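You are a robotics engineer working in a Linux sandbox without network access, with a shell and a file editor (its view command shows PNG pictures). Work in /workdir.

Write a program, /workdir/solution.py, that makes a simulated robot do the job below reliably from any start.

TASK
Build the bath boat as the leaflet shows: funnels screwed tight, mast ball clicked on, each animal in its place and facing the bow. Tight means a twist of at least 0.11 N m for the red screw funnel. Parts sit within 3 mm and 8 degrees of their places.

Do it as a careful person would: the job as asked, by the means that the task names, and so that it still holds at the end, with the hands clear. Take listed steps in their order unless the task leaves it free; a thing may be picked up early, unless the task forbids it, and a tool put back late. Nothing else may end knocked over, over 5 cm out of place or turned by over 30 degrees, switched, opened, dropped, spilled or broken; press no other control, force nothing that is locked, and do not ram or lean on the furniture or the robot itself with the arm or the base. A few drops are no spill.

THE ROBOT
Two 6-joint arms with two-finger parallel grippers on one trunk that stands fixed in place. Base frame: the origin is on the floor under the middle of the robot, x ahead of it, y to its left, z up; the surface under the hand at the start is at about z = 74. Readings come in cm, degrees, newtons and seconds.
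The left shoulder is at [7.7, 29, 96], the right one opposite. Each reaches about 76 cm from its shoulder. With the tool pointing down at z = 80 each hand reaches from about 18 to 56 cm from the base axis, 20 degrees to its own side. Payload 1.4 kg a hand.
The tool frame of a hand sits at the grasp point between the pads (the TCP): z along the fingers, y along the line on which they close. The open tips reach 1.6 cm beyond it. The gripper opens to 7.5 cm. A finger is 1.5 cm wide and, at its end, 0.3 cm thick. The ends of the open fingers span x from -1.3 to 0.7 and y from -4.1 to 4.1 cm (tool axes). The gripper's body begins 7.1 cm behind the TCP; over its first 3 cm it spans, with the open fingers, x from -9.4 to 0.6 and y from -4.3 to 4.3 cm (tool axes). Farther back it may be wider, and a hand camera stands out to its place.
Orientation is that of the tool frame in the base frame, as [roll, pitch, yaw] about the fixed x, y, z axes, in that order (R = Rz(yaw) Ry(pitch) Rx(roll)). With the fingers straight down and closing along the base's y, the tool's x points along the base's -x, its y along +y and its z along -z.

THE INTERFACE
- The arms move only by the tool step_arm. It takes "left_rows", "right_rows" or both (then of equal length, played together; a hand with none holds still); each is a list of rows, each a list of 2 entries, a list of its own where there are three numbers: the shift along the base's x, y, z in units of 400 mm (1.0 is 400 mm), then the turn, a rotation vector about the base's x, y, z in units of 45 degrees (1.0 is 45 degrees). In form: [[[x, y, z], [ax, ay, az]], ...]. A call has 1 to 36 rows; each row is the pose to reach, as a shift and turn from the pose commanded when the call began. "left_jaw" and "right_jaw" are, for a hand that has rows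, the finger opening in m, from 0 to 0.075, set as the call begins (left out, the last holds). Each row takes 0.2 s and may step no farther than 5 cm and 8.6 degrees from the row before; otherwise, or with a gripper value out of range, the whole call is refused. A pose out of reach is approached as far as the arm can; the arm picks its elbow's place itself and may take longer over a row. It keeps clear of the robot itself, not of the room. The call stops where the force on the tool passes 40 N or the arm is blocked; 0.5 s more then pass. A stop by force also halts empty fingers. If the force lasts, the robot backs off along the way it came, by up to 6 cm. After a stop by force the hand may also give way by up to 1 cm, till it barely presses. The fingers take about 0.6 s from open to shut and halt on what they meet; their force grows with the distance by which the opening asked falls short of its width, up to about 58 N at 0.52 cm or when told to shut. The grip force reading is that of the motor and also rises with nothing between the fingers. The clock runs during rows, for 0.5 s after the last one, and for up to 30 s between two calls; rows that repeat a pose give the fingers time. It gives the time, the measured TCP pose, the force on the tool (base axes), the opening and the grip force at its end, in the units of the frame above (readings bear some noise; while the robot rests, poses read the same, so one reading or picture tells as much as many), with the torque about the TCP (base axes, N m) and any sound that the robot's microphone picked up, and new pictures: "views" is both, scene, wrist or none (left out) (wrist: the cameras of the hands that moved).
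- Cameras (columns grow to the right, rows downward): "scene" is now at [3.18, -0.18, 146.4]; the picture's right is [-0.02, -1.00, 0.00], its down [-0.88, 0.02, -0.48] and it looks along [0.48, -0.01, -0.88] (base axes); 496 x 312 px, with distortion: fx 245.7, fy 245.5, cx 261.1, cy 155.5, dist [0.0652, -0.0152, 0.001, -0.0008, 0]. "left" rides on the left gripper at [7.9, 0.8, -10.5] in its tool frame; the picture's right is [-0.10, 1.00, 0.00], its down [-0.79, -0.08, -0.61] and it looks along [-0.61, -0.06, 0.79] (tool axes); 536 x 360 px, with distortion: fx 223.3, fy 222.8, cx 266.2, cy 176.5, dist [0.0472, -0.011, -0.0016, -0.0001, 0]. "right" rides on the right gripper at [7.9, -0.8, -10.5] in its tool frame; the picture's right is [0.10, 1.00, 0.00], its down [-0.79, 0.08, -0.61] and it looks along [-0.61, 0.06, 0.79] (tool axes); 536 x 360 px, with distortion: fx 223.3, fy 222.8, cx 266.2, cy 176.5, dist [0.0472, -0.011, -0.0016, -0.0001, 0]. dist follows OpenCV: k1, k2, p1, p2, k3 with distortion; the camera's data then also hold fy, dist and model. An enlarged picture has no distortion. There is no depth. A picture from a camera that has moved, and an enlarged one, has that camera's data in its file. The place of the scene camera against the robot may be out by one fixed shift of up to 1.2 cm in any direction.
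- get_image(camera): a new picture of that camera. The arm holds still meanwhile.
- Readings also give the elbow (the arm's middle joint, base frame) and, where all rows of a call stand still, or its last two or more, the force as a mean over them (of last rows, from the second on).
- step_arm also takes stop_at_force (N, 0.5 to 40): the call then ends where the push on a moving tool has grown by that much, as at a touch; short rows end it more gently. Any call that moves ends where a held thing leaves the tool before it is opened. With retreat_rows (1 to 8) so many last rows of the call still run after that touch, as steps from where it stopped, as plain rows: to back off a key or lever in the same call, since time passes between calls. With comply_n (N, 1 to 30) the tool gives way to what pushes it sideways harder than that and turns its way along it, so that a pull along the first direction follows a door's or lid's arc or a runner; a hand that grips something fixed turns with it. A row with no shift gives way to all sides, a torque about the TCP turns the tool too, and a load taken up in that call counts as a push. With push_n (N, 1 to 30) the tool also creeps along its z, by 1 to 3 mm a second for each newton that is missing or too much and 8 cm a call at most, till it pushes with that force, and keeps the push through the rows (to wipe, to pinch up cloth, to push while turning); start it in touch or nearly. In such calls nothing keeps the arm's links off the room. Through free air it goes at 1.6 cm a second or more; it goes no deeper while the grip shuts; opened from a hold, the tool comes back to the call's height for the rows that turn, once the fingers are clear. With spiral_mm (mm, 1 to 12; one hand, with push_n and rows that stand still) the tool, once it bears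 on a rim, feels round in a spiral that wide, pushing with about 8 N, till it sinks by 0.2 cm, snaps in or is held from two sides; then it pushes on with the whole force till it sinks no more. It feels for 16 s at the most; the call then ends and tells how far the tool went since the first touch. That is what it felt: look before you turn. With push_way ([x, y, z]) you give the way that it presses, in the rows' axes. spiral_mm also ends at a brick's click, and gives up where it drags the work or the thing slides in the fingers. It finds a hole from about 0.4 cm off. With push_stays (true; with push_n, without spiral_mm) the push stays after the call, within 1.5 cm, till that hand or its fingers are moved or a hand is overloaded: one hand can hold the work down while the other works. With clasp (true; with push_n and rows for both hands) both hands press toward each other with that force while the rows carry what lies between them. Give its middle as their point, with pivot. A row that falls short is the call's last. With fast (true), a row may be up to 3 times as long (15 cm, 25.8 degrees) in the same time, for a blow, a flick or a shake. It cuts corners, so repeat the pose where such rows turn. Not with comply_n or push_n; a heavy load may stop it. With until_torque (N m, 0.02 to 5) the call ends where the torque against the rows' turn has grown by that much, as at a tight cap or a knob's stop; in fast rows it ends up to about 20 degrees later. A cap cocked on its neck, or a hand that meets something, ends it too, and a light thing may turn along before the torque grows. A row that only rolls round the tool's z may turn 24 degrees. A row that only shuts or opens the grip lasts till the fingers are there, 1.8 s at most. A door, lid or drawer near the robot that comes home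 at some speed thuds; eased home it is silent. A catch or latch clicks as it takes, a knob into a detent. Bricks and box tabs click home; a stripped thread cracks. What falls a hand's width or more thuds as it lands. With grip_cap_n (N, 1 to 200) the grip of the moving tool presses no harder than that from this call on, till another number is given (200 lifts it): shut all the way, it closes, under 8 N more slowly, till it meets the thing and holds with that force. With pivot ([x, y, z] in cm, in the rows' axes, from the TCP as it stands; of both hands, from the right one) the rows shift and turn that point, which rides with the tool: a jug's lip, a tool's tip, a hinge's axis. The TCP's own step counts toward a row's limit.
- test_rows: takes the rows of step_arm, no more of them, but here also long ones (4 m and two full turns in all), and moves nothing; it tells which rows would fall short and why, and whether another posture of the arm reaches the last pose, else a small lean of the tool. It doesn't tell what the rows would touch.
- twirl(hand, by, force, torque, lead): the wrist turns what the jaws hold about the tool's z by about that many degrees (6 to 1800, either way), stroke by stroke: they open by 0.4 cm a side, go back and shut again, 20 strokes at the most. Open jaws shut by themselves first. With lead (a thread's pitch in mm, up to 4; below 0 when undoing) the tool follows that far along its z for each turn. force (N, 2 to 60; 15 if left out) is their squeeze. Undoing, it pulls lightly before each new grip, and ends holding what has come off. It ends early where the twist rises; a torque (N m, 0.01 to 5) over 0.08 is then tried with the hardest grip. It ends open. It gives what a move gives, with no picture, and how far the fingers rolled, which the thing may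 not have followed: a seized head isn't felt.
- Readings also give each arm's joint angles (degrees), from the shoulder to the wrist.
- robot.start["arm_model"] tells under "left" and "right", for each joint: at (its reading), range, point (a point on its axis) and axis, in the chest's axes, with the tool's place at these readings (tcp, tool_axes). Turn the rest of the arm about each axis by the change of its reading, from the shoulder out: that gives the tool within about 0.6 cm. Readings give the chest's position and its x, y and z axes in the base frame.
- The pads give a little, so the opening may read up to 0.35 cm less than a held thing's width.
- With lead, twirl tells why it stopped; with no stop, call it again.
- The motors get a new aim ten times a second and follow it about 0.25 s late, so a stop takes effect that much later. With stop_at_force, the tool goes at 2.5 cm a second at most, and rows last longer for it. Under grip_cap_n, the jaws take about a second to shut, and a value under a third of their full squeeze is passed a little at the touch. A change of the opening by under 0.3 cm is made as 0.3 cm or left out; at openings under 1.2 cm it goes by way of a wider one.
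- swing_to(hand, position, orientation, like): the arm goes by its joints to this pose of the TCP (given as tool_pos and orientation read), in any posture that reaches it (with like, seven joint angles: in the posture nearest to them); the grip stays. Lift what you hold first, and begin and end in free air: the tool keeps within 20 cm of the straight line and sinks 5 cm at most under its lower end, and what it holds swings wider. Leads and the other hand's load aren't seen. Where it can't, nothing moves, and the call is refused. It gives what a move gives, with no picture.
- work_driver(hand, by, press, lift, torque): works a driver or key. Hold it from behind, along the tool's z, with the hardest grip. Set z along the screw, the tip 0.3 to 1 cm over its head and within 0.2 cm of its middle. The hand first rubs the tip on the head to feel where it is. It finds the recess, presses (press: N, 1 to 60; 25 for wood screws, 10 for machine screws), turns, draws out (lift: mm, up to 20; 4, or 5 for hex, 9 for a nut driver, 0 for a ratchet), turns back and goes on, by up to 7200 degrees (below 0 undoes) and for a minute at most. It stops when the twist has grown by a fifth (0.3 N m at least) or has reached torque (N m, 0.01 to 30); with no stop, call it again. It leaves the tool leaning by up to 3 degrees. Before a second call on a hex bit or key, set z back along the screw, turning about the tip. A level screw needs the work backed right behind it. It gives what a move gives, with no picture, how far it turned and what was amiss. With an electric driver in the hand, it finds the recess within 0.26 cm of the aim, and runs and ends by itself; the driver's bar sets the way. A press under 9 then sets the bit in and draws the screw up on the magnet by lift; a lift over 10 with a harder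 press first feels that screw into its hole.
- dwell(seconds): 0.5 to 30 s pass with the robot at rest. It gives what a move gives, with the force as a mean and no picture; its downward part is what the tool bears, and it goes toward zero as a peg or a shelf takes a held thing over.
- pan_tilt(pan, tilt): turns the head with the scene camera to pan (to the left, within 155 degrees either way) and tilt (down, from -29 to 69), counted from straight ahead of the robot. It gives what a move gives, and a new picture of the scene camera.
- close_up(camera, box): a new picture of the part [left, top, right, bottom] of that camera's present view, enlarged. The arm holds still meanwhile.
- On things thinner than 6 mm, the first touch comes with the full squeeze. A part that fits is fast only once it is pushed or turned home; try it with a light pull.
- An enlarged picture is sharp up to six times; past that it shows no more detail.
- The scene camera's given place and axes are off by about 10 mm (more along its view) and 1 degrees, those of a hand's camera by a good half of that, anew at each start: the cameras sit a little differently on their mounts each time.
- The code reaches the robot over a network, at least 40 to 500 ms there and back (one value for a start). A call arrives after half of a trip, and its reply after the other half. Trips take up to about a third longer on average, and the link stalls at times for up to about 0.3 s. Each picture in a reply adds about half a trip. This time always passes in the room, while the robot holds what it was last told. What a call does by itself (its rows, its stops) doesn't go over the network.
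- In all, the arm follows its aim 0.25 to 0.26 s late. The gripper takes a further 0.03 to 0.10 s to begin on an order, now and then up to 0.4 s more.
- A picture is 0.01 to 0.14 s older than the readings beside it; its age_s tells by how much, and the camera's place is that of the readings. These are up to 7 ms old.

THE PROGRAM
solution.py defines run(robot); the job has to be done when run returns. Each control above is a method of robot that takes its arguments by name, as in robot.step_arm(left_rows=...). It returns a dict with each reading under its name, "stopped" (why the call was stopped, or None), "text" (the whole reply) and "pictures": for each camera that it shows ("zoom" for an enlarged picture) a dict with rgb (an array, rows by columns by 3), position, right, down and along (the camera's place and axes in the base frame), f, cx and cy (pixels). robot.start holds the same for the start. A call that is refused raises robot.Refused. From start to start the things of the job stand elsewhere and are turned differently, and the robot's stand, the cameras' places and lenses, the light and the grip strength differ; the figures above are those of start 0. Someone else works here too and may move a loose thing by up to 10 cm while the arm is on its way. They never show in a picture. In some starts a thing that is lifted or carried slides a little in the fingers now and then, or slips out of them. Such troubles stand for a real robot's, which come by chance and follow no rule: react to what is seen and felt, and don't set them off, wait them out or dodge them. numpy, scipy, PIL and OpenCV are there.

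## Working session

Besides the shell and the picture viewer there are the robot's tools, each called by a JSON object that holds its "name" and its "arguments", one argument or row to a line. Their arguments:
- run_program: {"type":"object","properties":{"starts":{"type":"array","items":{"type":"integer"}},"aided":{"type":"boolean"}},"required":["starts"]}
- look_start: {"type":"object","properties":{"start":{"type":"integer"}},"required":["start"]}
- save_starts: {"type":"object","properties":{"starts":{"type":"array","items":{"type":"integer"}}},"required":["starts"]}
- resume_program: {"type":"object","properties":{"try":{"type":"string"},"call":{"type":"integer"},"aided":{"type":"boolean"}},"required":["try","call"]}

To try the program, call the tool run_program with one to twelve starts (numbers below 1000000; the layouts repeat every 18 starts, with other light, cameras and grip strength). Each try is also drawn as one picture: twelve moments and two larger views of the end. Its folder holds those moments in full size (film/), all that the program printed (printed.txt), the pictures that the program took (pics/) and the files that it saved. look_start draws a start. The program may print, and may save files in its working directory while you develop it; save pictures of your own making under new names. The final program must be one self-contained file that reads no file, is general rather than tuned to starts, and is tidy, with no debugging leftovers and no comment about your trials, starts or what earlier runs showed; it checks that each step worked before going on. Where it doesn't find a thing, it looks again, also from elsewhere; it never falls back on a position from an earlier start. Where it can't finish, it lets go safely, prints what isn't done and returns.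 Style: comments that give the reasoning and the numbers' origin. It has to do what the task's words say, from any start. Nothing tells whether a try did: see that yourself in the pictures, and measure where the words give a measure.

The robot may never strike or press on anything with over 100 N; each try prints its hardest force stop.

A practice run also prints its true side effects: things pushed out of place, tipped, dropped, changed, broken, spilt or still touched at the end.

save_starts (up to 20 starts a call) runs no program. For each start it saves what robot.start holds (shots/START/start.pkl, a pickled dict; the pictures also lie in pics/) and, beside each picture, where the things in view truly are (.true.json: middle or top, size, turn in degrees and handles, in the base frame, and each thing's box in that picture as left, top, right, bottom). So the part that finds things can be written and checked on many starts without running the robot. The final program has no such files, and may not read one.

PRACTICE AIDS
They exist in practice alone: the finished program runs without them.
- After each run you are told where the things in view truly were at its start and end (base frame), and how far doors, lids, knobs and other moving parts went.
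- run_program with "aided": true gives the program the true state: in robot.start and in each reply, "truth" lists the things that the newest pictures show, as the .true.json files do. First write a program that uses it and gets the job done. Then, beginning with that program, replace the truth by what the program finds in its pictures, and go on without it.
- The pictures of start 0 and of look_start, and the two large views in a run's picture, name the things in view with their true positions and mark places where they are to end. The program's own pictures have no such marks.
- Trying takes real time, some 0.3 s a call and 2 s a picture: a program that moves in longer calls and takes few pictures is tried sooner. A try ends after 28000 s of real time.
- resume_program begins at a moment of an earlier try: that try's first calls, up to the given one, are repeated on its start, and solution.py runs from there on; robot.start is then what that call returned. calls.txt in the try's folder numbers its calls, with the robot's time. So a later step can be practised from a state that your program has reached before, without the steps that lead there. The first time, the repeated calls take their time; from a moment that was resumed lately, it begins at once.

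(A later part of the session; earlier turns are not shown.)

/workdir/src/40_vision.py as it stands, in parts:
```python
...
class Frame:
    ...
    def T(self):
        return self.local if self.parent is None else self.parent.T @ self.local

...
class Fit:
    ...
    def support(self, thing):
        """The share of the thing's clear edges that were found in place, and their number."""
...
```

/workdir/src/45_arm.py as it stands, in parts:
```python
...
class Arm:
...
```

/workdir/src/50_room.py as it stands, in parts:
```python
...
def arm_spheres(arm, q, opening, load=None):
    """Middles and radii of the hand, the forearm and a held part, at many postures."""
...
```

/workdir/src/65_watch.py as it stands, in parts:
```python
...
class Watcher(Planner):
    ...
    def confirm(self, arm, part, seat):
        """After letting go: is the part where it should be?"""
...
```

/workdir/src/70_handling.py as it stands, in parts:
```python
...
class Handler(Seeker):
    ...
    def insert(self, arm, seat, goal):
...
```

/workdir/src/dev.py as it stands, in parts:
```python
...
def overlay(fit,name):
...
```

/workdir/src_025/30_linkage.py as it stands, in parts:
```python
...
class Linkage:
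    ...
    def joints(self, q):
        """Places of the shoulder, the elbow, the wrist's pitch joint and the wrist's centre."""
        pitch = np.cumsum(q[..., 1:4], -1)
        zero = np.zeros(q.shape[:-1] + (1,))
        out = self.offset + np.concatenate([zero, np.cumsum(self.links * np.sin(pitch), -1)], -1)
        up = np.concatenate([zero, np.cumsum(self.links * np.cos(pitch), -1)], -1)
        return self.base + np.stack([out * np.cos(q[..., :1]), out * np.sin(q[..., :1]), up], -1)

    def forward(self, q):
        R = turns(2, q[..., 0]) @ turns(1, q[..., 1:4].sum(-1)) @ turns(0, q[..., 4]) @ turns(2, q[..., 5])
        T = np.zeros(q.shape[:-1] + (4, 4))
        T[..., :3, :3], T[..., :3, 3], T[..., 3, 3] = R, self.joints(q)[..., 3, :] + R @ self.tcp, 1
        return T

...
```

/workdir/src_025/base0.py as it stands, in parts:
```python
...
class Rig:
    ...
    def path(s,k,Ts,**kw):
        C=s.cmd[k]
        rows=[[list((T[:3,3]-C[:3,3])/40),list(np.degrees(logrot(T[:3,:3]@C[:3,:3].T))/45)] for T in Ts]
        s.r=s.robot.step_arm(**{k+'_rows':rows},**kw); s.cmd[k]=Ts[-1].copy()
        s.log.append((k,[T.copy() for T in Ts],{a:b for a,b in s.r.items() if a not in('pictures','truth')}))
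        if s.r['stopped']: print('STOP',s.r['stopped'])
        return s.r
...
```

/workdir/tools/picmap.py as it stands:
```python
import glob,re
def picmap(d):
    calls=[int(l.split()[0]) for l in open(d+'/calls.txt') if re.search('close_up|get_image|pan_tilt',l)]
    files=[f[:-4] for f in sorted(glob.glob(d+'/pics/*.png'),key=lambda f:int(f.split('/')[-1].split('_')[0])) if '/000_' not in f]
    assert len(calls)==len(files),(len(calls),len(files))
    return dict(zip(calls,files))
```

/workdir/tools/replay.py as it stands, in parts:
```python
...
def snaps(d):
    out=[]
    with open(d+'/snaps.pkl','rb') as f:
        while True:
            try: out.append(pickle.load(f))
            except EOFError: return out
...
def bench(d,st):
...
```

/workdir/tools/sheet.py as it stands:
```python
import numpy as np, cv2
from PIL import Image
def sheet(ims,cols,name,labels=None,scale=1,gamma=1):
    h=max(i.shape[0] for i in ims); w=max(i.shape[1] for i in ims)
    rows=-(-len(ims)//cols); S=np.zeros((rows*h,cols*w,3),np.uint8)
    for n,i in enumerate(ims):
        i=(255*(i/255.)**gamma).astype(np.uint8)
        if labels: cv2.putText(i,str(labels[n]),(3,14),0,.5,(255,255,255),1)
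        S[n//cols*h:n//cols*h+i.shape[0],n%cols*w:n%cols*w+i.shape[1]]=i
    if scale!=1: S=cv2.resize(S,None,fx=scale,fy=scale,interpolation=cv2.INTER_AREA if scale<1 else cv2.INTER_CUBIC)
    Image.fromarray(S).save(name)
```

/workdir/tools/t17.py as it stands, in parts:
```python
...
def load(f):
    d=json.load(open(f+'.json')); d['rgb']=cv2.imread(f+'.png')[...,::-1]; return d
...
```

```bash
cd /workdir; python - <<'E'
import pickle,collections,re
for d in ('runs/028_start0','runs/028_start1'):
    s,out=pickle.load(open(d+'/meet.pkl','rb'))
    print(collections.Counter(re.sub(r'[\d.]+','#',t)[:150] for w,a,b,t in out).most_common(6))
for w,a,b,t in out[:6]: print(w,t[:900]); print()
E
```

```text
[('every row is in reach', 59), ('left hand would fall short: row #, #, #, #, #, #, #, #, #, #, #, #, #, #, #, #, #, #, #, #, #, #, #, #, #, #, #, #, #, #, #, # (row #: the arm would m', 12), ('right hand would fall short: row #, #, #, #, #, #, #, #, #, #, #, #, #, #, #, #, #, #, #, #, #, #, #, #, #, #, #, #, #, #, #, # (row #: the arm would ', 10), ('left hand would fall short: row #, #, #, #, #, #, #, #, #, #, #, #, #, #, #, #, #, #, #, #, #, #, #, #, #, #, #, #, #, #, #, #, # (row #: joint # at i', 4), ('right hand would fall short: row #, #, #, #, # (row #: the arm would meet the other arm; short by # cm and # degrees; another posture of the arm reach', 4), ('right hand would fall short: row #, #, #, #, #, #, # (row #: the arm would meet the other arm; short by # cm and # degrees; another posture of the arm', 3)]
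[('every row is in reach', 57), ('right hand would fall short: row #, #, #, #, #, #, #, #, #, #, #, #, #, #, #, #, #, #, #, #, #, #, #, #, #, #, #, #, #, #, #, # (row #: the arm would ', 14), ('left hand would fall short: row #, #, #, #, #, #, #, #, #, #, #, #, #, #, #, #, #, #, #, #, #, #, #, #, #, #, #, #, #, #, #, # (row #: the arm would m', 8), ('left hand would fall short: row #, #, #, #, #, #, #, #, #, #, # (row #: the arm would meet the other arm; short by # cm and # degrees; another posture', 5), ('left hand would fall short: row #, #, #, #, #, #, #, #, #, #, #, #, #, #, #, #, #, #, #, #, #, #, #, #, #, #, #, #, #, #, #, #, # (row #: joint # at i', 4), ('right hand would fall short: row #, #, #, #, #, #, #, #, #, #, #, #, #, # (row #: the arm would meet the other arm; short by # cm and # degrees; anoth', 3)]
0 right hand would fall short: row 23, 24, 25, 26, 27, 28, 29, 30, 31, 32, 33, 34, 35, 36 (row 23: the arm would meet the other arm; short by 0.8 cm and 1.0 degrees; another posture of the arm reaches the last pose)

1 left hand would fall short: row 5, 6, 7, 8, 9, 10, 11, 12, 13, 14, 15, 16, 17, 18, 19, 20, 21, 22, 23, 24, 25, 26, 27, 28, 29, 30, 31, 32, 33, 34, 35, 36 (row 5: the arm would meet the other arm; short by 1.8 cm and 2.0 degrees; another posture of the arm reaches the last pose)

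0 every row is in reach

1 left hand would fall short: row 5, 6, 7, 8, 9, 10, 11, 12, 13, 14, 15, 16, 17, 18, 19, 20, 21, 22, 23, 24, 25, 26, 27, 28, 29, 30, 31, 32, 33, 34, 35, 36 (row 5: the arm would meet the other arm; short by 14.4 cm and 18.0 degrees; another posture of the arm reaches the last pose)

0 right hand would fall short: row 16, 17, 18, 19, 20, 21, 22, 23, 24, 25, 26, 27, 28, 29, 30, 31, 32, 33, 34, 35, 36 (row 16: the arm would meet the other arm; short by 0.5 cm and 1.0 degrees; another posture of the arm reaches the last pose)

1 left hand would fall short: row 20, 21, 22, 23, 24, 25, 26, 27, 28, 29, 30, 31, 32, 33, 34, 35, 36 (row 20: the arm would meet the other arm; short by 0.5 cm and 1.0 degrees; another posture of the arm reaches the last pose)
```

```bash
cd /workdir; cat tools/lib.py; cat > tools/t30.py <<'E'
from lib import *
import pickle,re
rows=[];free=[]
for d in ('runs/028_start0','runs/028_start1'):
    s,out=pickle.load(open('/workdir/'+d+'/meet.pkl','rb'))
    class R: start=s
    arms=[Arm(R,'left'),Arm(R,'right')]
    for a in arms: a.errors[:]=0
    for w,a,b,t in out:
        m=re.match(r'(left|right) hand would fall short: row (\d+)[^(]*\(row \d+: the arm would meet the other arm',t)
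        if m and int(m[2])>7 and t.count('would fall short')==1 and (m[1]=='right')==(w==0):
            k=int(m[2])-1; rows.append(((a[k]+a[k-1])/2,(b[k]+b[k-1])/2))
        elif t.startswith('every'): free.append((a[-1],b[-1]))
pickle.dump((rows,free),open('/workdir/off/meet.pkl','wb'))
def dist(ql,qr):
    (A,ra),(B,rb)=[arm_spheres(x,q[None],7.5) for x,q in zip(arms,(ql,qr))]
    D=np.linalg.norm(A[0][:,None]-B[0][None],axis=2)-ra[:,None]-rb[None]; i,j=np.unravel_index(D.argmin(),D.shape)
    f=lambda i:'fore%d'%(i-len(HAND)) if i>=len(HAND) else str(HAND[i,:4].round(1))
    return D.min(),f(i),f(j)
print(len(rows),len(free))
for r in sorted((dist(*r) for r in rows)): print('%.1f %s %s'%r)
print('free',np.sort([dist(*r)[0] for r in free])[:30].round(1))
E
cd tools; python t30.py
```

```text
import sys,pickle,json,time,glob,os
os.environ.setdefault('OPENBLAS_NUM_THREADS','1')
sys.path.insert(0,'/workdir/tools')
from sheet import sheet
for f in sorted(glob.glob('/workdir/src/[0-9][0-9]_*.py')): exec(compile(open(f).read(),f,'exec'))
np.set_printoptions(precision=2,suppress=True,linewidth=170)
def read(r,s):
    a,b,c=r[s+'_orientation']; return pose(r[s+'_tool_pos'],about('z',c)@about('y',b)@about('x',a))
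def truth(n):
    th={}
    for c in ['scene','left','right']:
        for t in json.load(open(f'/workdir/shots/{n}/pics/000_{c}.true.json'))['things']: th[(t['name'],tuple(t['centre']))]=t
    return list(th.values())
NAMES={'blue boat hull':'hull','steel ballast bar':'ballast','red paddle wheel':'wheel','cream boat deck':'deck','white boat cabin':'cabin','green cabin roof':'roof','brown boat mast':'mast','striped lifebuoy':'buoy','yellow pennant':'pennant','red screw funnel':'funnel','red mast ball':'ball'}
OFFS={'hull':-2.25,'pennant':-1.4,'fox head':.5,'giraffe head':.4,'lion head':.15}
def true_pose(t):
    n=NAMES.get(t['name'],t['name']); return n,upright(t['centre'][0],t['centre'][1],74,t['yaw'])@pose((-OFFS.get(n,0),0,0))
def draw(pic,outlines,zoom=1,gamma=.7):
    im=(255*(np.clip(pic.rgb,0,255)/255)**gamma).astype(np.uint8)
    if zoom!=1: im=cv2.resize(im,None,fx=zoom,fy=zoom,interpolation=cv2.INTER_CUBIC)
    for o in outlines:
        if o.picture is not pic: continue
        px=pic.project(apply(o.thing.T,o.points)); r=o.residuals()[0]; ok=(abs(r)<2.5*o.tolerance())&(o.weight>.2)
        for (u,v),k in zip((px+.5)*zoom,ok):
            u,v=int(u),int(v); im[max(v-(zoom>1),0):v+1,max(u-(zoom>1),0):u+1]=(0,255,0) if k else (255,0,255)
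    return im
112 116
-3.9 [ -4.4   0.  -24.    5. ] fore1
-3.6 [-7.9 -3.2 -8.7  2. ] [-5.5  1.1 -8.7  2. ]
-3.5 [  8.3   0.9 -12.    1.8] [ -4.4   0.  -13.    3.9]
-3.4 [-7.9 -3.2 -8.7  2. ] [  8.3  -0.9 -12.    1.8]
-2.9 [  8.3  -0.9 -12.    1.8] [-5.5  3.2 -8.7  2. ]
-2.8 [-7.9 -3.2 -8.7  2. ] [-0.9  3.2 -8.7  2. ]
-2.8 [-7.9  3.2 -8.7  2. ] [ -4.4   0.  -24.    5. ]
-2.8 [-0.9 -3.2 -8.7  2. ] [-7.9 -3.2 -8.7  2. ]
-2.4 [-5.5 -3.2 -8.7  2. ] [ -4.4   0.  -24.    5. ]
-2.2 [ -4.4   0.  -13.    3.9] [  8.3   0.9 -12.    1.8]
-2.1 [ -4.4   0.  -24.    5. ] fore1
-1.9 [ -4.4   0.  -18.    4.5] [  8.3   0.9 -12.    1.8]
-1.8 [-3.9  0.4 -2.5  0.2] [-7.9  3.2 -8.7  2. ]
-1.8 [  3.3   0.  -12.2   1.5] [-7.9 -3.2 -8.7  2. ]
-1.7 [  8.3  -0.9 -12.    1.8] [-0.2  1.  -3.9  0.8]
-1.7 [  8.3   0.9 -12.    1.8] [ -4.4   0.  -13.    3.9]
-1.6 [-7.9 -3.2 -8.7  2. ] [-1.3  0.6 -2.5  0.4]
-1.6 [-7.9 -3.2 -8.7  2. ] [ -4.4   0.  -24.    5. ]
-1.4 [ -4.4   0.  -24.    5. ] [-7.9  3.2 -8.7  2. ]
-1.3 [-3.9  0.4 -2.5  0.2] [-3.2  3.2 -8.7  2. ]
-1.3 [-1.9 -0.8 -3.9  0.6] [-7.9  3.2 -8.7  2. ]
-1.3 [-7.9  3.2 -8.7  2. ] [-7.9  3.2 -8.7  2. ]
-1.3 [  8.3  -0.9 -12.    1.8] [ -4.4   0.  -24.    5. ]
-1.1 [ -4.4   0.  -24.    5. ] fore1
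-1.1 [-7.9  1.1 -8.7  2. ] [ -4.4   0.  -24.    5. ]
-1.1 fore1 [-7.9  3.2 -8.7  2. ]
-1.0 [-2.3 -1.  -5.6  0.7] [ -4.4   0.  -24.    5. ]
-1.0 [ -4.4   0.  -24.    5. ] [-7.9  1.1 -8.7  2. ]
-0.9 [-2.3 -1.  -5.6  0.7] [-7.9 -3.2 -8.7  2. ]
-0.7 [-7.9 -3.2 -8.7  2. ] [-4.3  0.8 -5.6  0.4]
-0.7 [-1.4 -0.2  0.3  0.2] [-5.5  3.2 -8.7  2. ]
-0.6 [ -4.4   0.  -24.    5. ] [-7.9 -3.2 -8.7  2. ]
-0.5 [-0.2 -1.  -3.9  0.8] [ -4.4   0.  -24.    5. ]
-0.5 fore0 [ -4.4   0.  -24.    5. ]
-0.4 [-7.9  3.2 -8.7  2. ] [ -4.4   0.  -24.    5. ]
-0.4 [ -4.4   0.  -18.    4.5] [ -4.4   0.  -24.    5. ]
-0.3 [ -4.4   0.  -24.    5. ] [ -4.4   0.  -24.    5. ]
-0.3 [ -4.4   0.  -18.    4.5] [-0.3  1.3 -5.6  0.9]
-0.2 [-0.9 -3.2 -8.7  2. ] [-0.1  0.2  1.4  0.2]
-0.2 [-2.3 -1.  -5.6  0.7] [  8.3   0.9 -12.    1.8]
-0.2 [-5.2 -0.4 -3.9  0.2] [  8.3   0.9 -12.    1.8]
-0.1 [-0.9 -3.2 -8.7  2. ] [ -4.4   0.  -24.    5. ]
-0.1 [-0.1 -0.2  1.4  0.2] [ -4.4   0.  -24.    5. ]
0.1 fore0 [  8.3   0.9 -12.    1.8]
0.2 [ -4.4   0.  -24.    5. ] [  8.3   0.9 -12.    1.8]
0.2 [-6.3 -0.6 -5.6  0.2] [-7.9 -1.1 -8.7  2. ]
0.2 [-3.2 -3.2 -8.7  2. ] [-7.9 -3.2 -8.7  2. ]
0.4 [-7.9 -3.2 -8.7  2. ] [-7.9 -3.2 -8.7  2. ]
0.4 [-0.1 -0.2  1.4  0.2] [-7.9  3.2 -8.7  2. ]
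0.4 fore0 [-7.9  3.2 -8.7  2. ]
0.4 [-0.3 -1.3 -5.6  0.9] [ -4.4   0.  -18.    4.5]
0.6 [-7.9 -1.1 -8.7  2. ] fore0
0.7 [ -4.4   0.  -18.    4.5] [-7.9  3.2 -8.7  2. ]
0.8 [-7.9 -1.1 -8.7  2. ] [-0.1 -0.2  1.4  0.2]
0.8 [-3.2 -3.2 -8.7  2. ] [-0.1  0.2  1.4  0.2]
1.0 [  8.3  -0.9 -12.    1.8] [ -4.4   0.  -18.    4.5]
1.1 [-3.9 -0.4 -2.5  0.2] [-0.9  3.2 -8.7  2. ]
1.2 [-0.9 -3.2 -8.7  2. ] [-7.9 -3.2 -8.7  2. ]
1.2 [ -4.4   0.  -13.    3.9] [  8.3  -0.9 -12.    1.8]
1.3 [ -4.4   0.  -24.    5. ] [-7.9 -3.2 -8.7  2. ]
1.3 [-0.2 -1.  -3.9  0.8] [ -4.4   0.  -18.    4.5]
1.4 [-7.9  3.2 -8.7  2. ] [ -4.4   0.  -13.    3.9]
1.4 [-2.6  0.5 -2.5  0.3] [  8.3   0.9 -12.    1.8]
1.5 [  8.3   0.9 -12.    1.8] [ -4.4   0.  -18.    4.5]
1.6 [ -4.4   0.  -13.    3.9] [ -4.4   0.  -24.    5. ]
1.7 [-7.9 -3.2 -8.7  2. ] [-2.6  0.5 -2.5  0.3]
1.7 [0.4 0.2 1.4 0.2] [-5.5  3.2 -8.7  2. ]
1.8 [ -4.4   0.  -18.    4.5] [ -4.4   0.  -24.    5. ]
1.8 [-0.1 -0.2  1.4  0.2] [ -4.4   0.  -18.    4.5]
1.9 [-7.9 -3.2 -8.7  2. ] fore0
1.9 [-3.2  3.2 -8.7  2. ] [-0.3  1.3 -5.6  0.9]
1.9 [ -4.4   0.  -24.    5. ] [ -4.4   0.  -24.    5. ]
2.1 [  8.3  -0.9 -12.    1.8] [ -4.4   0.  -13.    3.9]
2.1 [ -4.4   0.  -18.    4.5] [-0.7  0.2  0.9  0.2]
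2.2 [-7.9 -3.2 -8.7  2. ] [-0.2  1.  -3.9  0.8]
2.3 [  8.3  -0.9 -12.    1.8] [-0.2  1.  -3.9  0.8]
2.3 [-7.9 -3.2 -8.7  2. ] fore1
2.5 [-7.9  3.2 -8.7  2. ] [-3.2  3.2 -8.7  2. ]
2.5 [ -4.4   0.  -13.    3.9] [-7.9 -3.2 -8.7  2. ]
2.5 [-1.4  0.2  0.3  0.2] [-0.2  1.  -3.9  0.8]
2.6 [-5.2 -0.4 -3.9  0.2] [-7.9  3.2 -8.7  2. ]
2.6 [-7.9 -1.1 -8.7  2. ] [0.4 0.2 1.4 0.2]
2.7 [ -4.4   0.  -24.    5. ] [-7.9  3.2 -8.7  2. ]
2.7 [-0.3  1.3 -5.6  0.9] [-0.3  1.3 -5.6  0.9]
2.8 fore1 [-7.9  3.2 -8.7  2. ]
2.8 [-1.4 -0.2  0.3  0.2] [-7.9  3.2 -8.7  2. ]
3.0 [-3.2 -3.2 -8.7  2. ] [-7.9  3.2 -8.7  2. ]
3.3 [-7.9  3.2 -8.7  2. ] [-0.9  3.2 -8.7  2. ]
3.4 [-7.9 -1.1 -8.7  2. ] [0.4 0.2 1.4 0.2]
3.5 [ 0.3 -0.3 -0.5  0.3] [-7.9  3.2 -8.7  2. ]
3.5 [-5.2  0.4 -3.9  0.2] [-7.9 -1.1 -8.7  2. ]
3.7 [-7.9 -3.2 -8.7  2. ] [-2.9  0.3 -1.4  0.2]
3.7 [-7.9  3.2 -8.7  2. ] [0.4 0.2 1.4 0.2]
3.7 [ 0.4 -0.2  1.4  0.2] [-7.9  1.1 -8.7  2. ]
3.7 [-7.9  3.2 -8.7  2. ] [-0.3  1.3 -5.6  0.9]
3.8 [-5.2 -0.4 -3.9  0.2] [  8.3  -0.9 -12.    1.8]
4.1 [-7.9 -3.2 -8.7  2. ] [0.3 0.3 0.3 0.2]
4.1 [ -4.4   0.  -18.    4.5] [  8.3   0.9 -12.    1.8]
4.2 [-7.9 -3.2 -8.7  2. ] [  8.3   0.9 -12.    1.8]
4.2 [-0.7  0.2  0.9  0.2] [ -4.4   0.  -24.    5. ]
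4.3 [-7.9  3.2 -8.7  2. ] [ 0.   0.7 -2.5  0.6]
4.3 fore1 [-7.9 -3.2 -8.7  2. ]
4.4 [-7.9  3.2 -8.7  2. ] [-0.1  0.2  1.4  0.2]
4.5 [ -4.4   0.  -18.    4.5] [-7.9  1.1 -8.7  2. ]
4.5 [-0.2 -1.  -3.9  0.8] [-7.9  3.2 -8.7  2. ]
4.6 [-5.2  0.4 -3.9  0.2] [-7.9  1.1 -8.7  2. ]
5.5 [-7.9 -1.1 -8.7  2. ] [0.4 0.2 1.4 0.2]
5.6 [-2.1 -0.2 -0.5  0.2] [ -4.4   0.  -18.    4.5]
5.9 [-0.1 -0.2  1.4  0.2] [-7.9 -3.2 -8.7  2. ]
6.0 fore2 [-7.9 -3.2 -8.7  2. ]
6.2 [ -4.4   0.  -18.    4.5] [-0.3  1.3 -5.6  0.9]
6.3 [-2.9 -0.3 -1.4  0.2] [-7.9  3.2 -8.7  2. ]
free [-4.2 -3.5 -2.  -1.9 -1.7 -1.6 -0.9 -0.8 -0.6 -0.6 -0.4 -0.2 -0.   0.   0.3  0.3  0.4  0.4  0.6  0.7  0.7  0.8  1.4  1.6  1.7  1.8  2.   2.   2.1  2.2]
```

```bash
cd /workdir/tools; cat > t31.py <<'E'
from lib import *
from scipy.optimize import least_squares
rows,free=pickle.load(open('/workdir/off/meet.pkl','rb')); rows=np.array(rows); free=np.array(free)
s,out=pickle.load(open('/workdir/runs/028_start0/meet.pkl','rb'))
class R: start=s
arms=[Arm(R,'left'),Arm(R,'right')]
print(arms[0].linkage.tcp,arms[0].linkage.links)
t=np.linspace(0,1,8)[:,None]
def balls(arm,q,p):
    J=arm.linkage.joints(q); T=arm.linkage.forward(q); M=[];Rr=[]
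    for k in range(3): M.append(J[:,k,None]+t*(J[:,k+1]-J[:,k])[:,None]); Rr+= [p[k]]*8
    for c in p[3:].reshape(-1,5):
        pts=np.array([c[0],0,c[1]])+t*np.array([c[2]-c[0],0,c[3]-c[1]])
        M.append(pts@T[:,:3,:3].transpose(0,2,1)+T[:,None,:3,3]); Rr+=[c[4]]*8
    return np.concatenate(M,1),np.array(Rr)
def dist(Q,p):
    (A,ra),(B,rb)=balls(arms[0],Q[:,0],p),balls(arms[1],Q[:,1],p)
    return (np.linalg.norm(A[:,:,None]-B[:,None],axis=3)-ra[:,None]-rb[None]).min((1,2))
rnd=np.random.default_rng(0)
for caps in ([(-4.4,-20,-4.4,-8,4.5),(-4.4,-8,0,0,3)],[(-4.4,-20,-4.4,-8,4.5),(-4.4,-8,0,0,3),(0,-12,8,-12,2)],[(-4.4,-20,0,0,4.5)]):
  best=None
  for k in range(6):
    p0=np.concatenate([[4.5,4.5,4.5],np.ravel(caps)]); 
    r=least_squares(lambda p:np.concatenate([dist(rows,p),np.minimum(dist(free,p),0),.03*(p-p0)]),p0+rnd.normal(0,1.2,len(p0))*(k>0),loss='soft_l1',f_scale=.5,max_nfev=40)
    if best is None or r.cost<best.cost: best=r
  print(best.cost,best.x,np.percentile(dist(rows,best.x),[0,5,25,50,75,95,100]))
E
time python t31.py
```

```text
[ 4.4  -0.   16.63] [26.4  25.22  7.4 ]
69.66477273263314 [  4.5    4.86   4.37  -6.52 -18.49  -6.99 -14.75   6.29   2.1   -6.4    0.74  -3.08   4.84] [-4.45 -2.42 -0.75  0.06  1.24  4.06  6.17]
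65.93009444808492 [  4.69   4.85   3.67  -6.5  -18.54  -6.96 -14.66   6.26   0.83  -3.     2.09  -6.3    4.84 -33.3  -29.45  14.66 -16.64  -5.43] [-4.43 -2.4  -0.69  0.09  1.19  3.79  6.2 ]
70.71235371251693 [ 10.84   1.14   5.53  -7.25 -16.86   0.12  -5.99   6.14] [-5.96 -2.66 -0.85  0.14  1.24  3.19  5.13]
real	1m55.694s
user	1m32.449s
sys	0m23.005s
```

```bash
cd /workdir; sed -n 12,60p runs/027_start22/log.txt | cut -c1-200; sed -n 198,220p runs/027_start22/log.txt | cut -c1-200; ls runs/027_start22/fits | tail -12; cat tools/v.py
```

```text
  97  124 survey []  MISSING []
  97  124 survey []  MISSING []
  97  124 CHECKPOINT 1 call 97
  97  124 ===== 1 hull
 101  133 refind deck 0.15 [-2.36 -2.61  0.  ] [ 0. -0. -0.] 0.01
 101  133 TROUBLE the deck isn't where it was
 106  140 survey [('deck', array([36.3, -2.4]))]  MISSING []
 106  140 survey []  MISSING []
 110  151 refind deck 0.78 [-0.16  0.06  0.  ] [-0.   0.   0.1] 0.00
 114  159 grip deck right 0.04 tilt 0.00 miss [-0.06 -0.06 -0.14] width 0.45 0.42 [ 55.  41.  83.  51.  -2. -34.]
 117  160 load deck 0.84 [-0.01  0.01  0.01] [-0.3 -0.1 -0. ]
 122  176 refind hull 0.78 [ 0.3  -0.03  0.  ] [ 0.  -0.   0.1] 0.01
 126  185 grip hull left 4.81 tilt 50.00 miss [0.06 0.01 0.06] width 1.00 0.90 [-19.  66.  35.  29.  21.  15.]
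 129  187 load hull 0.70 [0.25 0.   0.01] [-0.1 -0.3  0.1]
 134  198 load hull 0.73 [ 0.    0.03 -0.04] [0.  0.1 0.1]
 140  207 confirm hull [-0.04  0.24  0.  ] 0.03 1.01 0.87
 143  212 load deck 0.84 [-0.01  0.    0.03] [-0.3 -0.  -0.1]
 147  220 load deck 0.83 [-0.01 -0.03 -0.08] [ 0.9 -0.1 -0. ]
 153  227 confirm deck [ 0.5  -0.22  0.  ] 0.00 -1.30 0.08
 153  227 TROUBLE the deck isn't where it was put
 158  236 survey [('deck', array([ 36.3, -41.1]))] deck 0.64 MISSING []
 158  236 survey []  MISSING []
 162  244 refind deck 0.43 [-0.53 -1.03  0.  ] [ 0. -0.  1.] 0.02
 166  251 grip deck right 0.14 tilt 0.02 miss [ 0.   -0.09 -0.07] width 0.45 0.45 [-33.  17. 121.  37.  -2.  64.]
 169  253 load deck 0.71 [-0.08 -0.01 -0.25] [-0.1  1.4 -0.1]
 174  263 refind hull 0.84 [-0.13 -0.14  0.  ] [ 0.   0.  -0.8] 0.03
 178  272 grip hull left 0.00 tilt 0.03 miss [-0.04  0.03  0.05] width 1.00 0.90 [-45.  44.  65.  69.   2.  -2.]
 181  274 load hull 0.92 [ 0.03 -0.05 -0.03] [ 0.3  0.4 -0. ]
 185  278 load hull 0.91 [0.01 0.   0.  ] [-0.1  0.  -0. ]
 191  287 confirm hull [-0.19 -0.04  0.  ] 0.01 0.20 0.86
 194  291 load deck 0.68 [-0.02 -0.03  0.04] [0.6 0.  0.1]
 198  302 load deck 0.72 [ 0.01 -0.01 -0.02] [-0.1 -0.1  0.1]
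 204  309 confirm deck [ 0.   -0.02  0.  ] 0.01 0.17 0.72
 204  309 CHECKPOINT 2 call 204
 204  309 ===== 2 wheel
 210  321 refind wheel 0.88 [-0.18  0.17  0.  ] [ 0.  -0.  -0.3] 0.00
 214  329 grip wheel left 3.45 tilt 0.00 miss [0.03 0.04 0.11] width 5.00 4.92 [ -8.  25. 108.  44.   2.   1.]
 217  331 load wheel 0.93 [0.03 0.03 0.02] [-0.4  0.7 -0.2]
 220  337 observer right -1.47 [ 31.  56.  34.  60. -43. -54.]
 226  345 attempt wheel 0.56 [0.33 0.01 0.05] [-0.4  7.1  0.9]
 226  345 load wheel 0.74 [-0.01  0.01  0.02] [-0.1  0.  -0.1]
 226  345 measure wheel [-0.08 -0.14  2.48] 0.22 -0.10 ['0.72', '0.78'] drift [ 0.03  0.09 -0.26] [-0.12  0.05 -0.02]
 231  349 load wheel 0.77 [-0.   -0.01 -0.01] [ 0.2 -0.1  0.2]
 231  349 measure wheel [-0.03  0.19  2.53] 0.05 -0.35 ['0.77', '0.74'] drift [ 0.13  0.06 -0.14] [-0.09 -0.   -0.08]
 236  352 load wheel 0.76 [-0.01  0.    0.  ] [-0.1 -0.2 -0.1]
 236  352 measure wheel [0.05 0.1  2.42] 0.12 -0.20 ['0.74', '0.78'] drift [ 0.12  0.07 -0.11] [-0.08 -0.01 -0.11]
 237  355 try wheel 0 [0.01 0.09 1.13] 0.16 -0.09 entry 1.72 aside [0. 0.] [0. 0.]
 241  355 load wheel 0.78 [-0.  0.  0.] [0.1 0.  0.1]
 241  355 measure wheel [0.02 0.1  1.09] 0.08 -0.22 ['0.80', '0.75'] drift [ 0.14  0.04 -0.14] [-0.06 -0.05 -0.15]
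 523  643 attempt deck 0.09 [-0.48 -0.05 -0.32] [ 5.1 -1.5 22.1]
 523  643 load deck 0.58 [-0.04  0.04  0.07] [-0.4  0.  -0.2]
 523  643 measure deck [-0.26 -0.56  8.14] 0.47 1.29 ['0.65', '0.49'] drift [-0.07  0.03 -0.07] [ 0.04 -0.02  0.09]
 528  647 attempt deck 0.65 [ 0.02 -0.02 -0.04] [ 0.2 -0.   0.1]
 528  647 attempt deck 0.65 [ 0.03 -0.03 -0.06] [ 0.2 -0.1  0.1]
 528  647 attempt deck 0.65 [ 0.03 -0.03 -0.05] [ 0.2 -0.1  0.1]
 528  647 attempt deck 0.14 [-0.28  0.14 -0.11] [-1.5 -9.2 -0.2]
 528  647 attempt deck 0.12 [ 1.6  -0.03  0.37] [ 0.8 29.5  1.1]
 528  647 attempt deck 0.09 [-1.17  0.09 -0.94] [ -0.3 -30.2  -1.1]
 528  647 attempt deck 0.09 [-0.26  0.28 -0.18] [ -3.8   0.5 -20.6]
 528  647 attempt deck 0.10 [-0.17 -0.05 -0.22] [ 5.6  0.4 18.5]
 528  647 load deck 0.65 [ 0.02 -0.02 -0.04] [ 0.2 -0.   0.1]
 528  647 measure deck [ 0.03 -0.08  8.65] 0.23 0.05 ['0.65', '0.66'] drift [-0.06  0.05 -0.03] [ 0.09 -0.08  0.07]
 529  651 try deck 0 [-0.11 -0.18  7.21] 0.57 0.03 entry 7.80 aside [0. 0.] [0. 0.]
 533  651 TROUBLE the boat isn't where it was
 535  656 TROUBLE the left arm has no clear way
 536  658 TROUBLE the left arm has no clear way
 537  660 TROUBLE the left arm has no clear way
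 537  660 TROUBLE the left arm has no clear way
 537  660 TROUBLE the left arm has no clear way
 537  660 FAILED deck the left arm has no clear way
 537  660 Traceback (most recent call last):
  File "solution.py", line 2676, in run
0523_attempt0.10.jpg
0523_attempt0.12.jpg
0523_attempt0.24.jpg
0523_attempt0.57.jpg
0523_attempt0.58.jpg
0523_measure.jpg
0528_attempt0.09.jpg
0528_attempt0.10.jpg
0528_attempt0.12.jpg
0528_attempt0.14.jpg
0528_attempt0.65.jpg
0528_measure.jpg
# v.py RUN name1 name2 ... : stack overlay pictures into pics/a.png
import cv2,numpy as np,glob,sys
d=glob.glob('/workdir/runs/%s*'%sys.argv[1])[0] if '/' not in sys.argv[1] else sys.argv[1]
ims=[cv2.imread(sorted(glob.glob(f'{d}/fits/*{n}*')+glob.glob(f'{d}/pics/{n}*.png')+glob.glob(f'{d}/film/{n}*.png'))[-1]) for n in sys.argv[2:]]
rows=[[]]
for i in ims:
    if sum(x.shape[1] for x in rows[-1])+i.shape[1]>2200: rows.append([])
    rows[-1].append(i)
rows=[np.hstack([np.pad(x,((0,max(y.shape[0] for y in r)-x.shape[0]),(0,0),(0,0))) for x in r]) for r in rows if r]
w=max(r.shape[1] for r in rows)
cv2.imwrite('/workdir/pics/a.png',np.vstack([np.pad(r,((0,0),(0,w-r.shape[1]),(0,0))) for r in rows]))
```

```bash
cd /workdir; sed -n 180,198p runs/027_start22/log.txt | cut -c1-200; python tools/v.py runs/027_start22 0523_measure 0528_measure 0153_ 0162_ 2>&1 | tail -1; ls runs/027_start22/fits | grep "^01[56]"; python - <<'E'
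import sys; sys.path.insert(0,'tools')
from picmap import picmap
import cv2,numpy as np
m=picmap('/workdir/runs/027_start22')
ims=[cv2.imread(m[n]+'.png') for n in (530,531,532,533,152,153) if n in m]
h=max(i.shape[0] for i in ims); ims=[np.pad(i,((0,h-i.shape[0]),(0,536-i.shape[1]),(0,0))) for i in ims]
cv2.imwrite('pics/b.png',np.vstack([np.hstack(ims[:3]),np.hstack(ims[3:6])]))
E
```

```text
 492  597 measure ballast [-0.22 -0.02  0.14] 0.64 -0.13 ['0.81', '0.68'] drift [ 0.06 -0.01 -0.18] [-0.04  0.09 -0.15]
 493  599 down ballast [-0.21 -0.13  0.16] 0.39 0.02
 499  602 locate ballast [ 1.4  -0.09  0.44] y0.0 l0.2 0.91 hull 0.64 [34.03 -2.73 74.  ] y-90.6 l0.0
 499  602 confirm ballast [-0.1  -0.09 -0.01] 0.18 0.04 0.91
 500  610 CHECKPOINT 4 call 500
 500  610 ===== 4 deck
 506  617 refind deck 0.78 [ 0.13 -0.16 -0.  ] [ 0.   0.  -0.1] 0.01
 510  624 grip deck left 0.24 tilt 10.01 miss [-0.05  0.05 -0.09] width 0.45 0.42 [-34.  60.  47.  63.   9.  39.]
 513  626 load deck 0.77 [ 0.02 -0.01  0.03] [ 0.3  0.1 -0. ]
 516  632 observer right -1.32 [ 27.  38.  59.  69. -63. -79.]
 523  643 attempt deck 0.58 [-0.04  0.04  0.07] [-0.4  0.  -0.2]
 523  643 attempt deck 0.58 [-0.04  0.04  0.07] [-0.4  0.  -0.2]
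 523  643 attempt deck 0.57 [-0.04  0.04  0.08] [-0.5  0.  -0.2]
 523  643 attempt deck 0.24 [ 0.1  -0.05  0.04] [1.7 4.7 0. ]
 523  643 attempt deck 0.12 [-0.37  0.19 -0.04] [-1.8 -9.8 -0.7]
 523  643 attempt deck 0.09 [1.55 0.03 0.36] [ 0.4 27.8  0. ]
 523  643 attempt deck 0.07 [-1.36  0.07 -0.87] [ -2.1 -28.8  -0.6]
 523  643 attempt deck 0.10 [-0.35  0.32 -0.07] [ -3.    1.7 -19.7]
 523  643 attempt deck 0.09 [-0.48 -0.05 -0.32] [ 5.1 -1.5 22.1]
IndexError: list index out of range
```

View /workdir/pics/b.png

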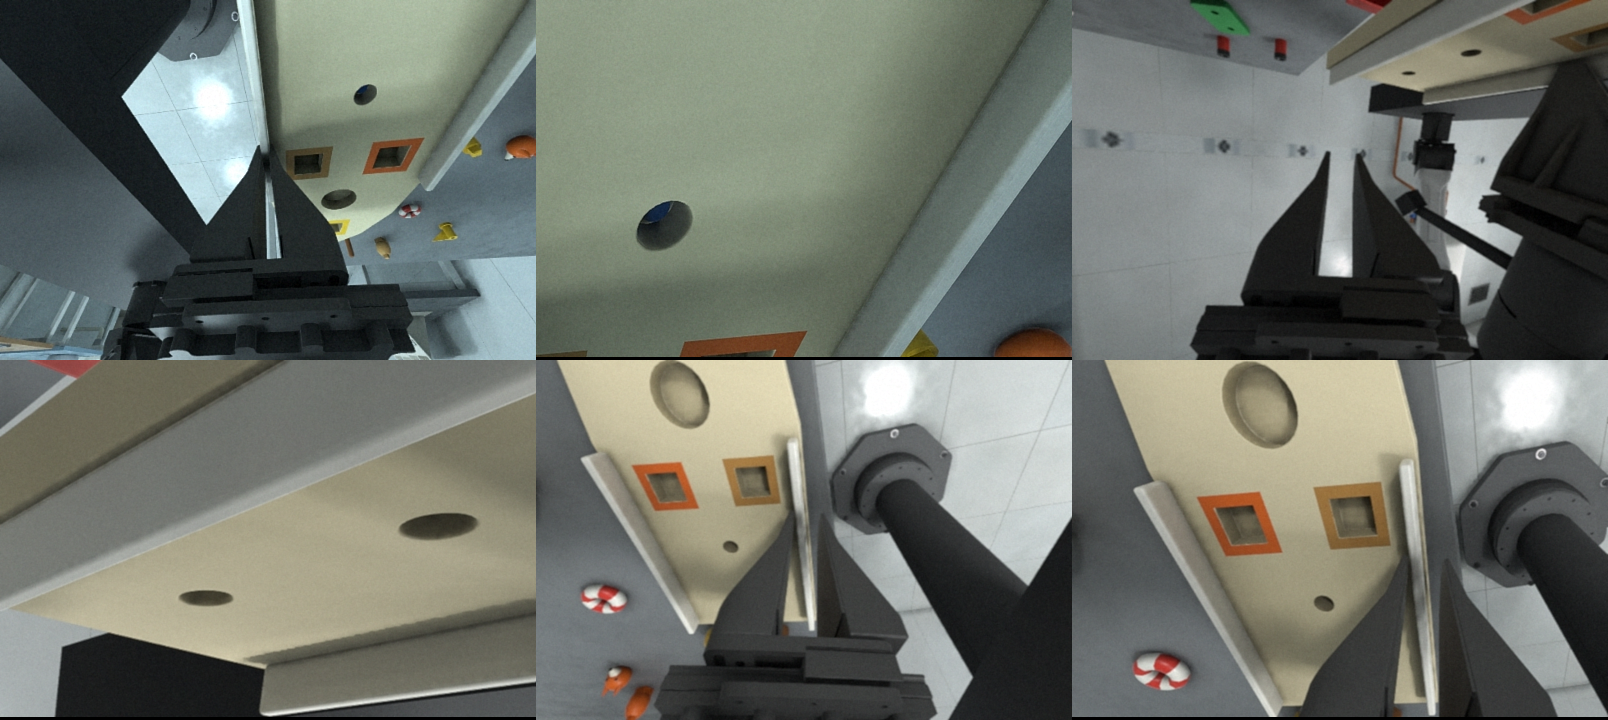

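```bash
cd /workdir; ls runs/027_start22/fits | head -40 | tr '\n' ' '; cat > tools/t32.py <<'E'
from replay import *
d='/workdir/runs/027_start22'
S=snaps(d); print([(s['n'],s['what']) for s in S][:14])
st=[s for s in S if s['what']=='confirm' and 145<s['n']<155][0]
B,args,kw=bench(d,st)
orig=B.fit
def f(*a):
    fit=orig(*a); lib.overlay(fit,'x'); print(fit.support(args[1])); return fit
B.fit=f
print(args[1].T,args[2].T)
try: B.confirm(*args)
except Trouble as e: print(e)
print([(p.name,p.T[:2,3].round(1)) for p in B.parts if p.T[1,3]<-20], B.front)
E
cd tools; python t32.py; ls -t /workdir/off/fits | head -1; cp /workdir/off/fits/$(ls -t /workdir/off/fits | head -1) /workdir/pics/a.jpg
```

```text
0045_mount0.69.jpg 0045_mount0.70.jpg 0074_mount0.81.jpg 0095_head.jpg 0226_attempt0.56.jpg 0226_measure.jpg 0231_measure.jpg 0236_measure.jpg 0241_measure.jpg 0248_locate.jpg 0299_measure.jpg 0304_measure.jpg 0309_measure.jpg 0314_measure.jpg 0319_measure.jpg 0324_measure.jpg 0329_measure.jpg 0334_attempt0.61.jpg 0334_measure.jpg 0339_measure.jpg 0344_measure.jpg 0349_measure.jpg 0354_measure.jpg 0359_measure.jpg 0364_measure.jpg 0369_measure.jpg 0383_measure.jpg 0388_measure.jpg 0393_measure.jpg 0398_measure.jpg 0403_measure.jpg 0408_measure.jpg 0413_measure.jpg 0418_measure.jpg 0423_measure.jpg 0428_measure.jpg 0433_measure.jpg 0438_measure.jpg 0443_measure.jpg 0448_measure.jpg [(100, 'refind'), (109, 'refind'), (115, 'check_load'), (121, 'refind'), (127, 'check_load'), (132, 'check_load'), (138, 'confirm'), (141, 'check_load'), (145, 'check_load'), (151, 'confirm'), (161, 'refind'), (167, 'check_load'), (173, 'refind'), (179, 'check_load')]
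[[ -0.26   0.97   0.02  35.41]
 [ -0.96  -0.26   0.04 -42.49]
 [  0.04  -0.01   1.    74.83]
 [  0.     0.     0.     1.  ]] [[ -0.26   0.97   0.    35.72]
 [ -0.97  -0.26   0.   -42.  ]
 [  0.     0.     1.    74.  ]
 [  0.     0.     0.     1.  ]]
(np.float64(0.08134152102031175), np.float64(529.25))
 153    0 confirm deck [ 0.5  -0.22  0.  ] 0.00 -1.30 0.08
the deck isn't where it was put
[('deck', array([ 35.4, -42.4])), ('mast', array([ 36.9, -20.6])), ('buoy', array([ 35.4, -34.9])), ('pennant', array([ 61.7, -38.4])), ('lion body', array([ 49.7, -43. ])), ('giraffe head', array([ 44. , -21.9])), ('buoy', array([ 52.2, -30.7]))] 30.723214910892658
0153_x.jpg
```

View /workdir/pics/a.jpg

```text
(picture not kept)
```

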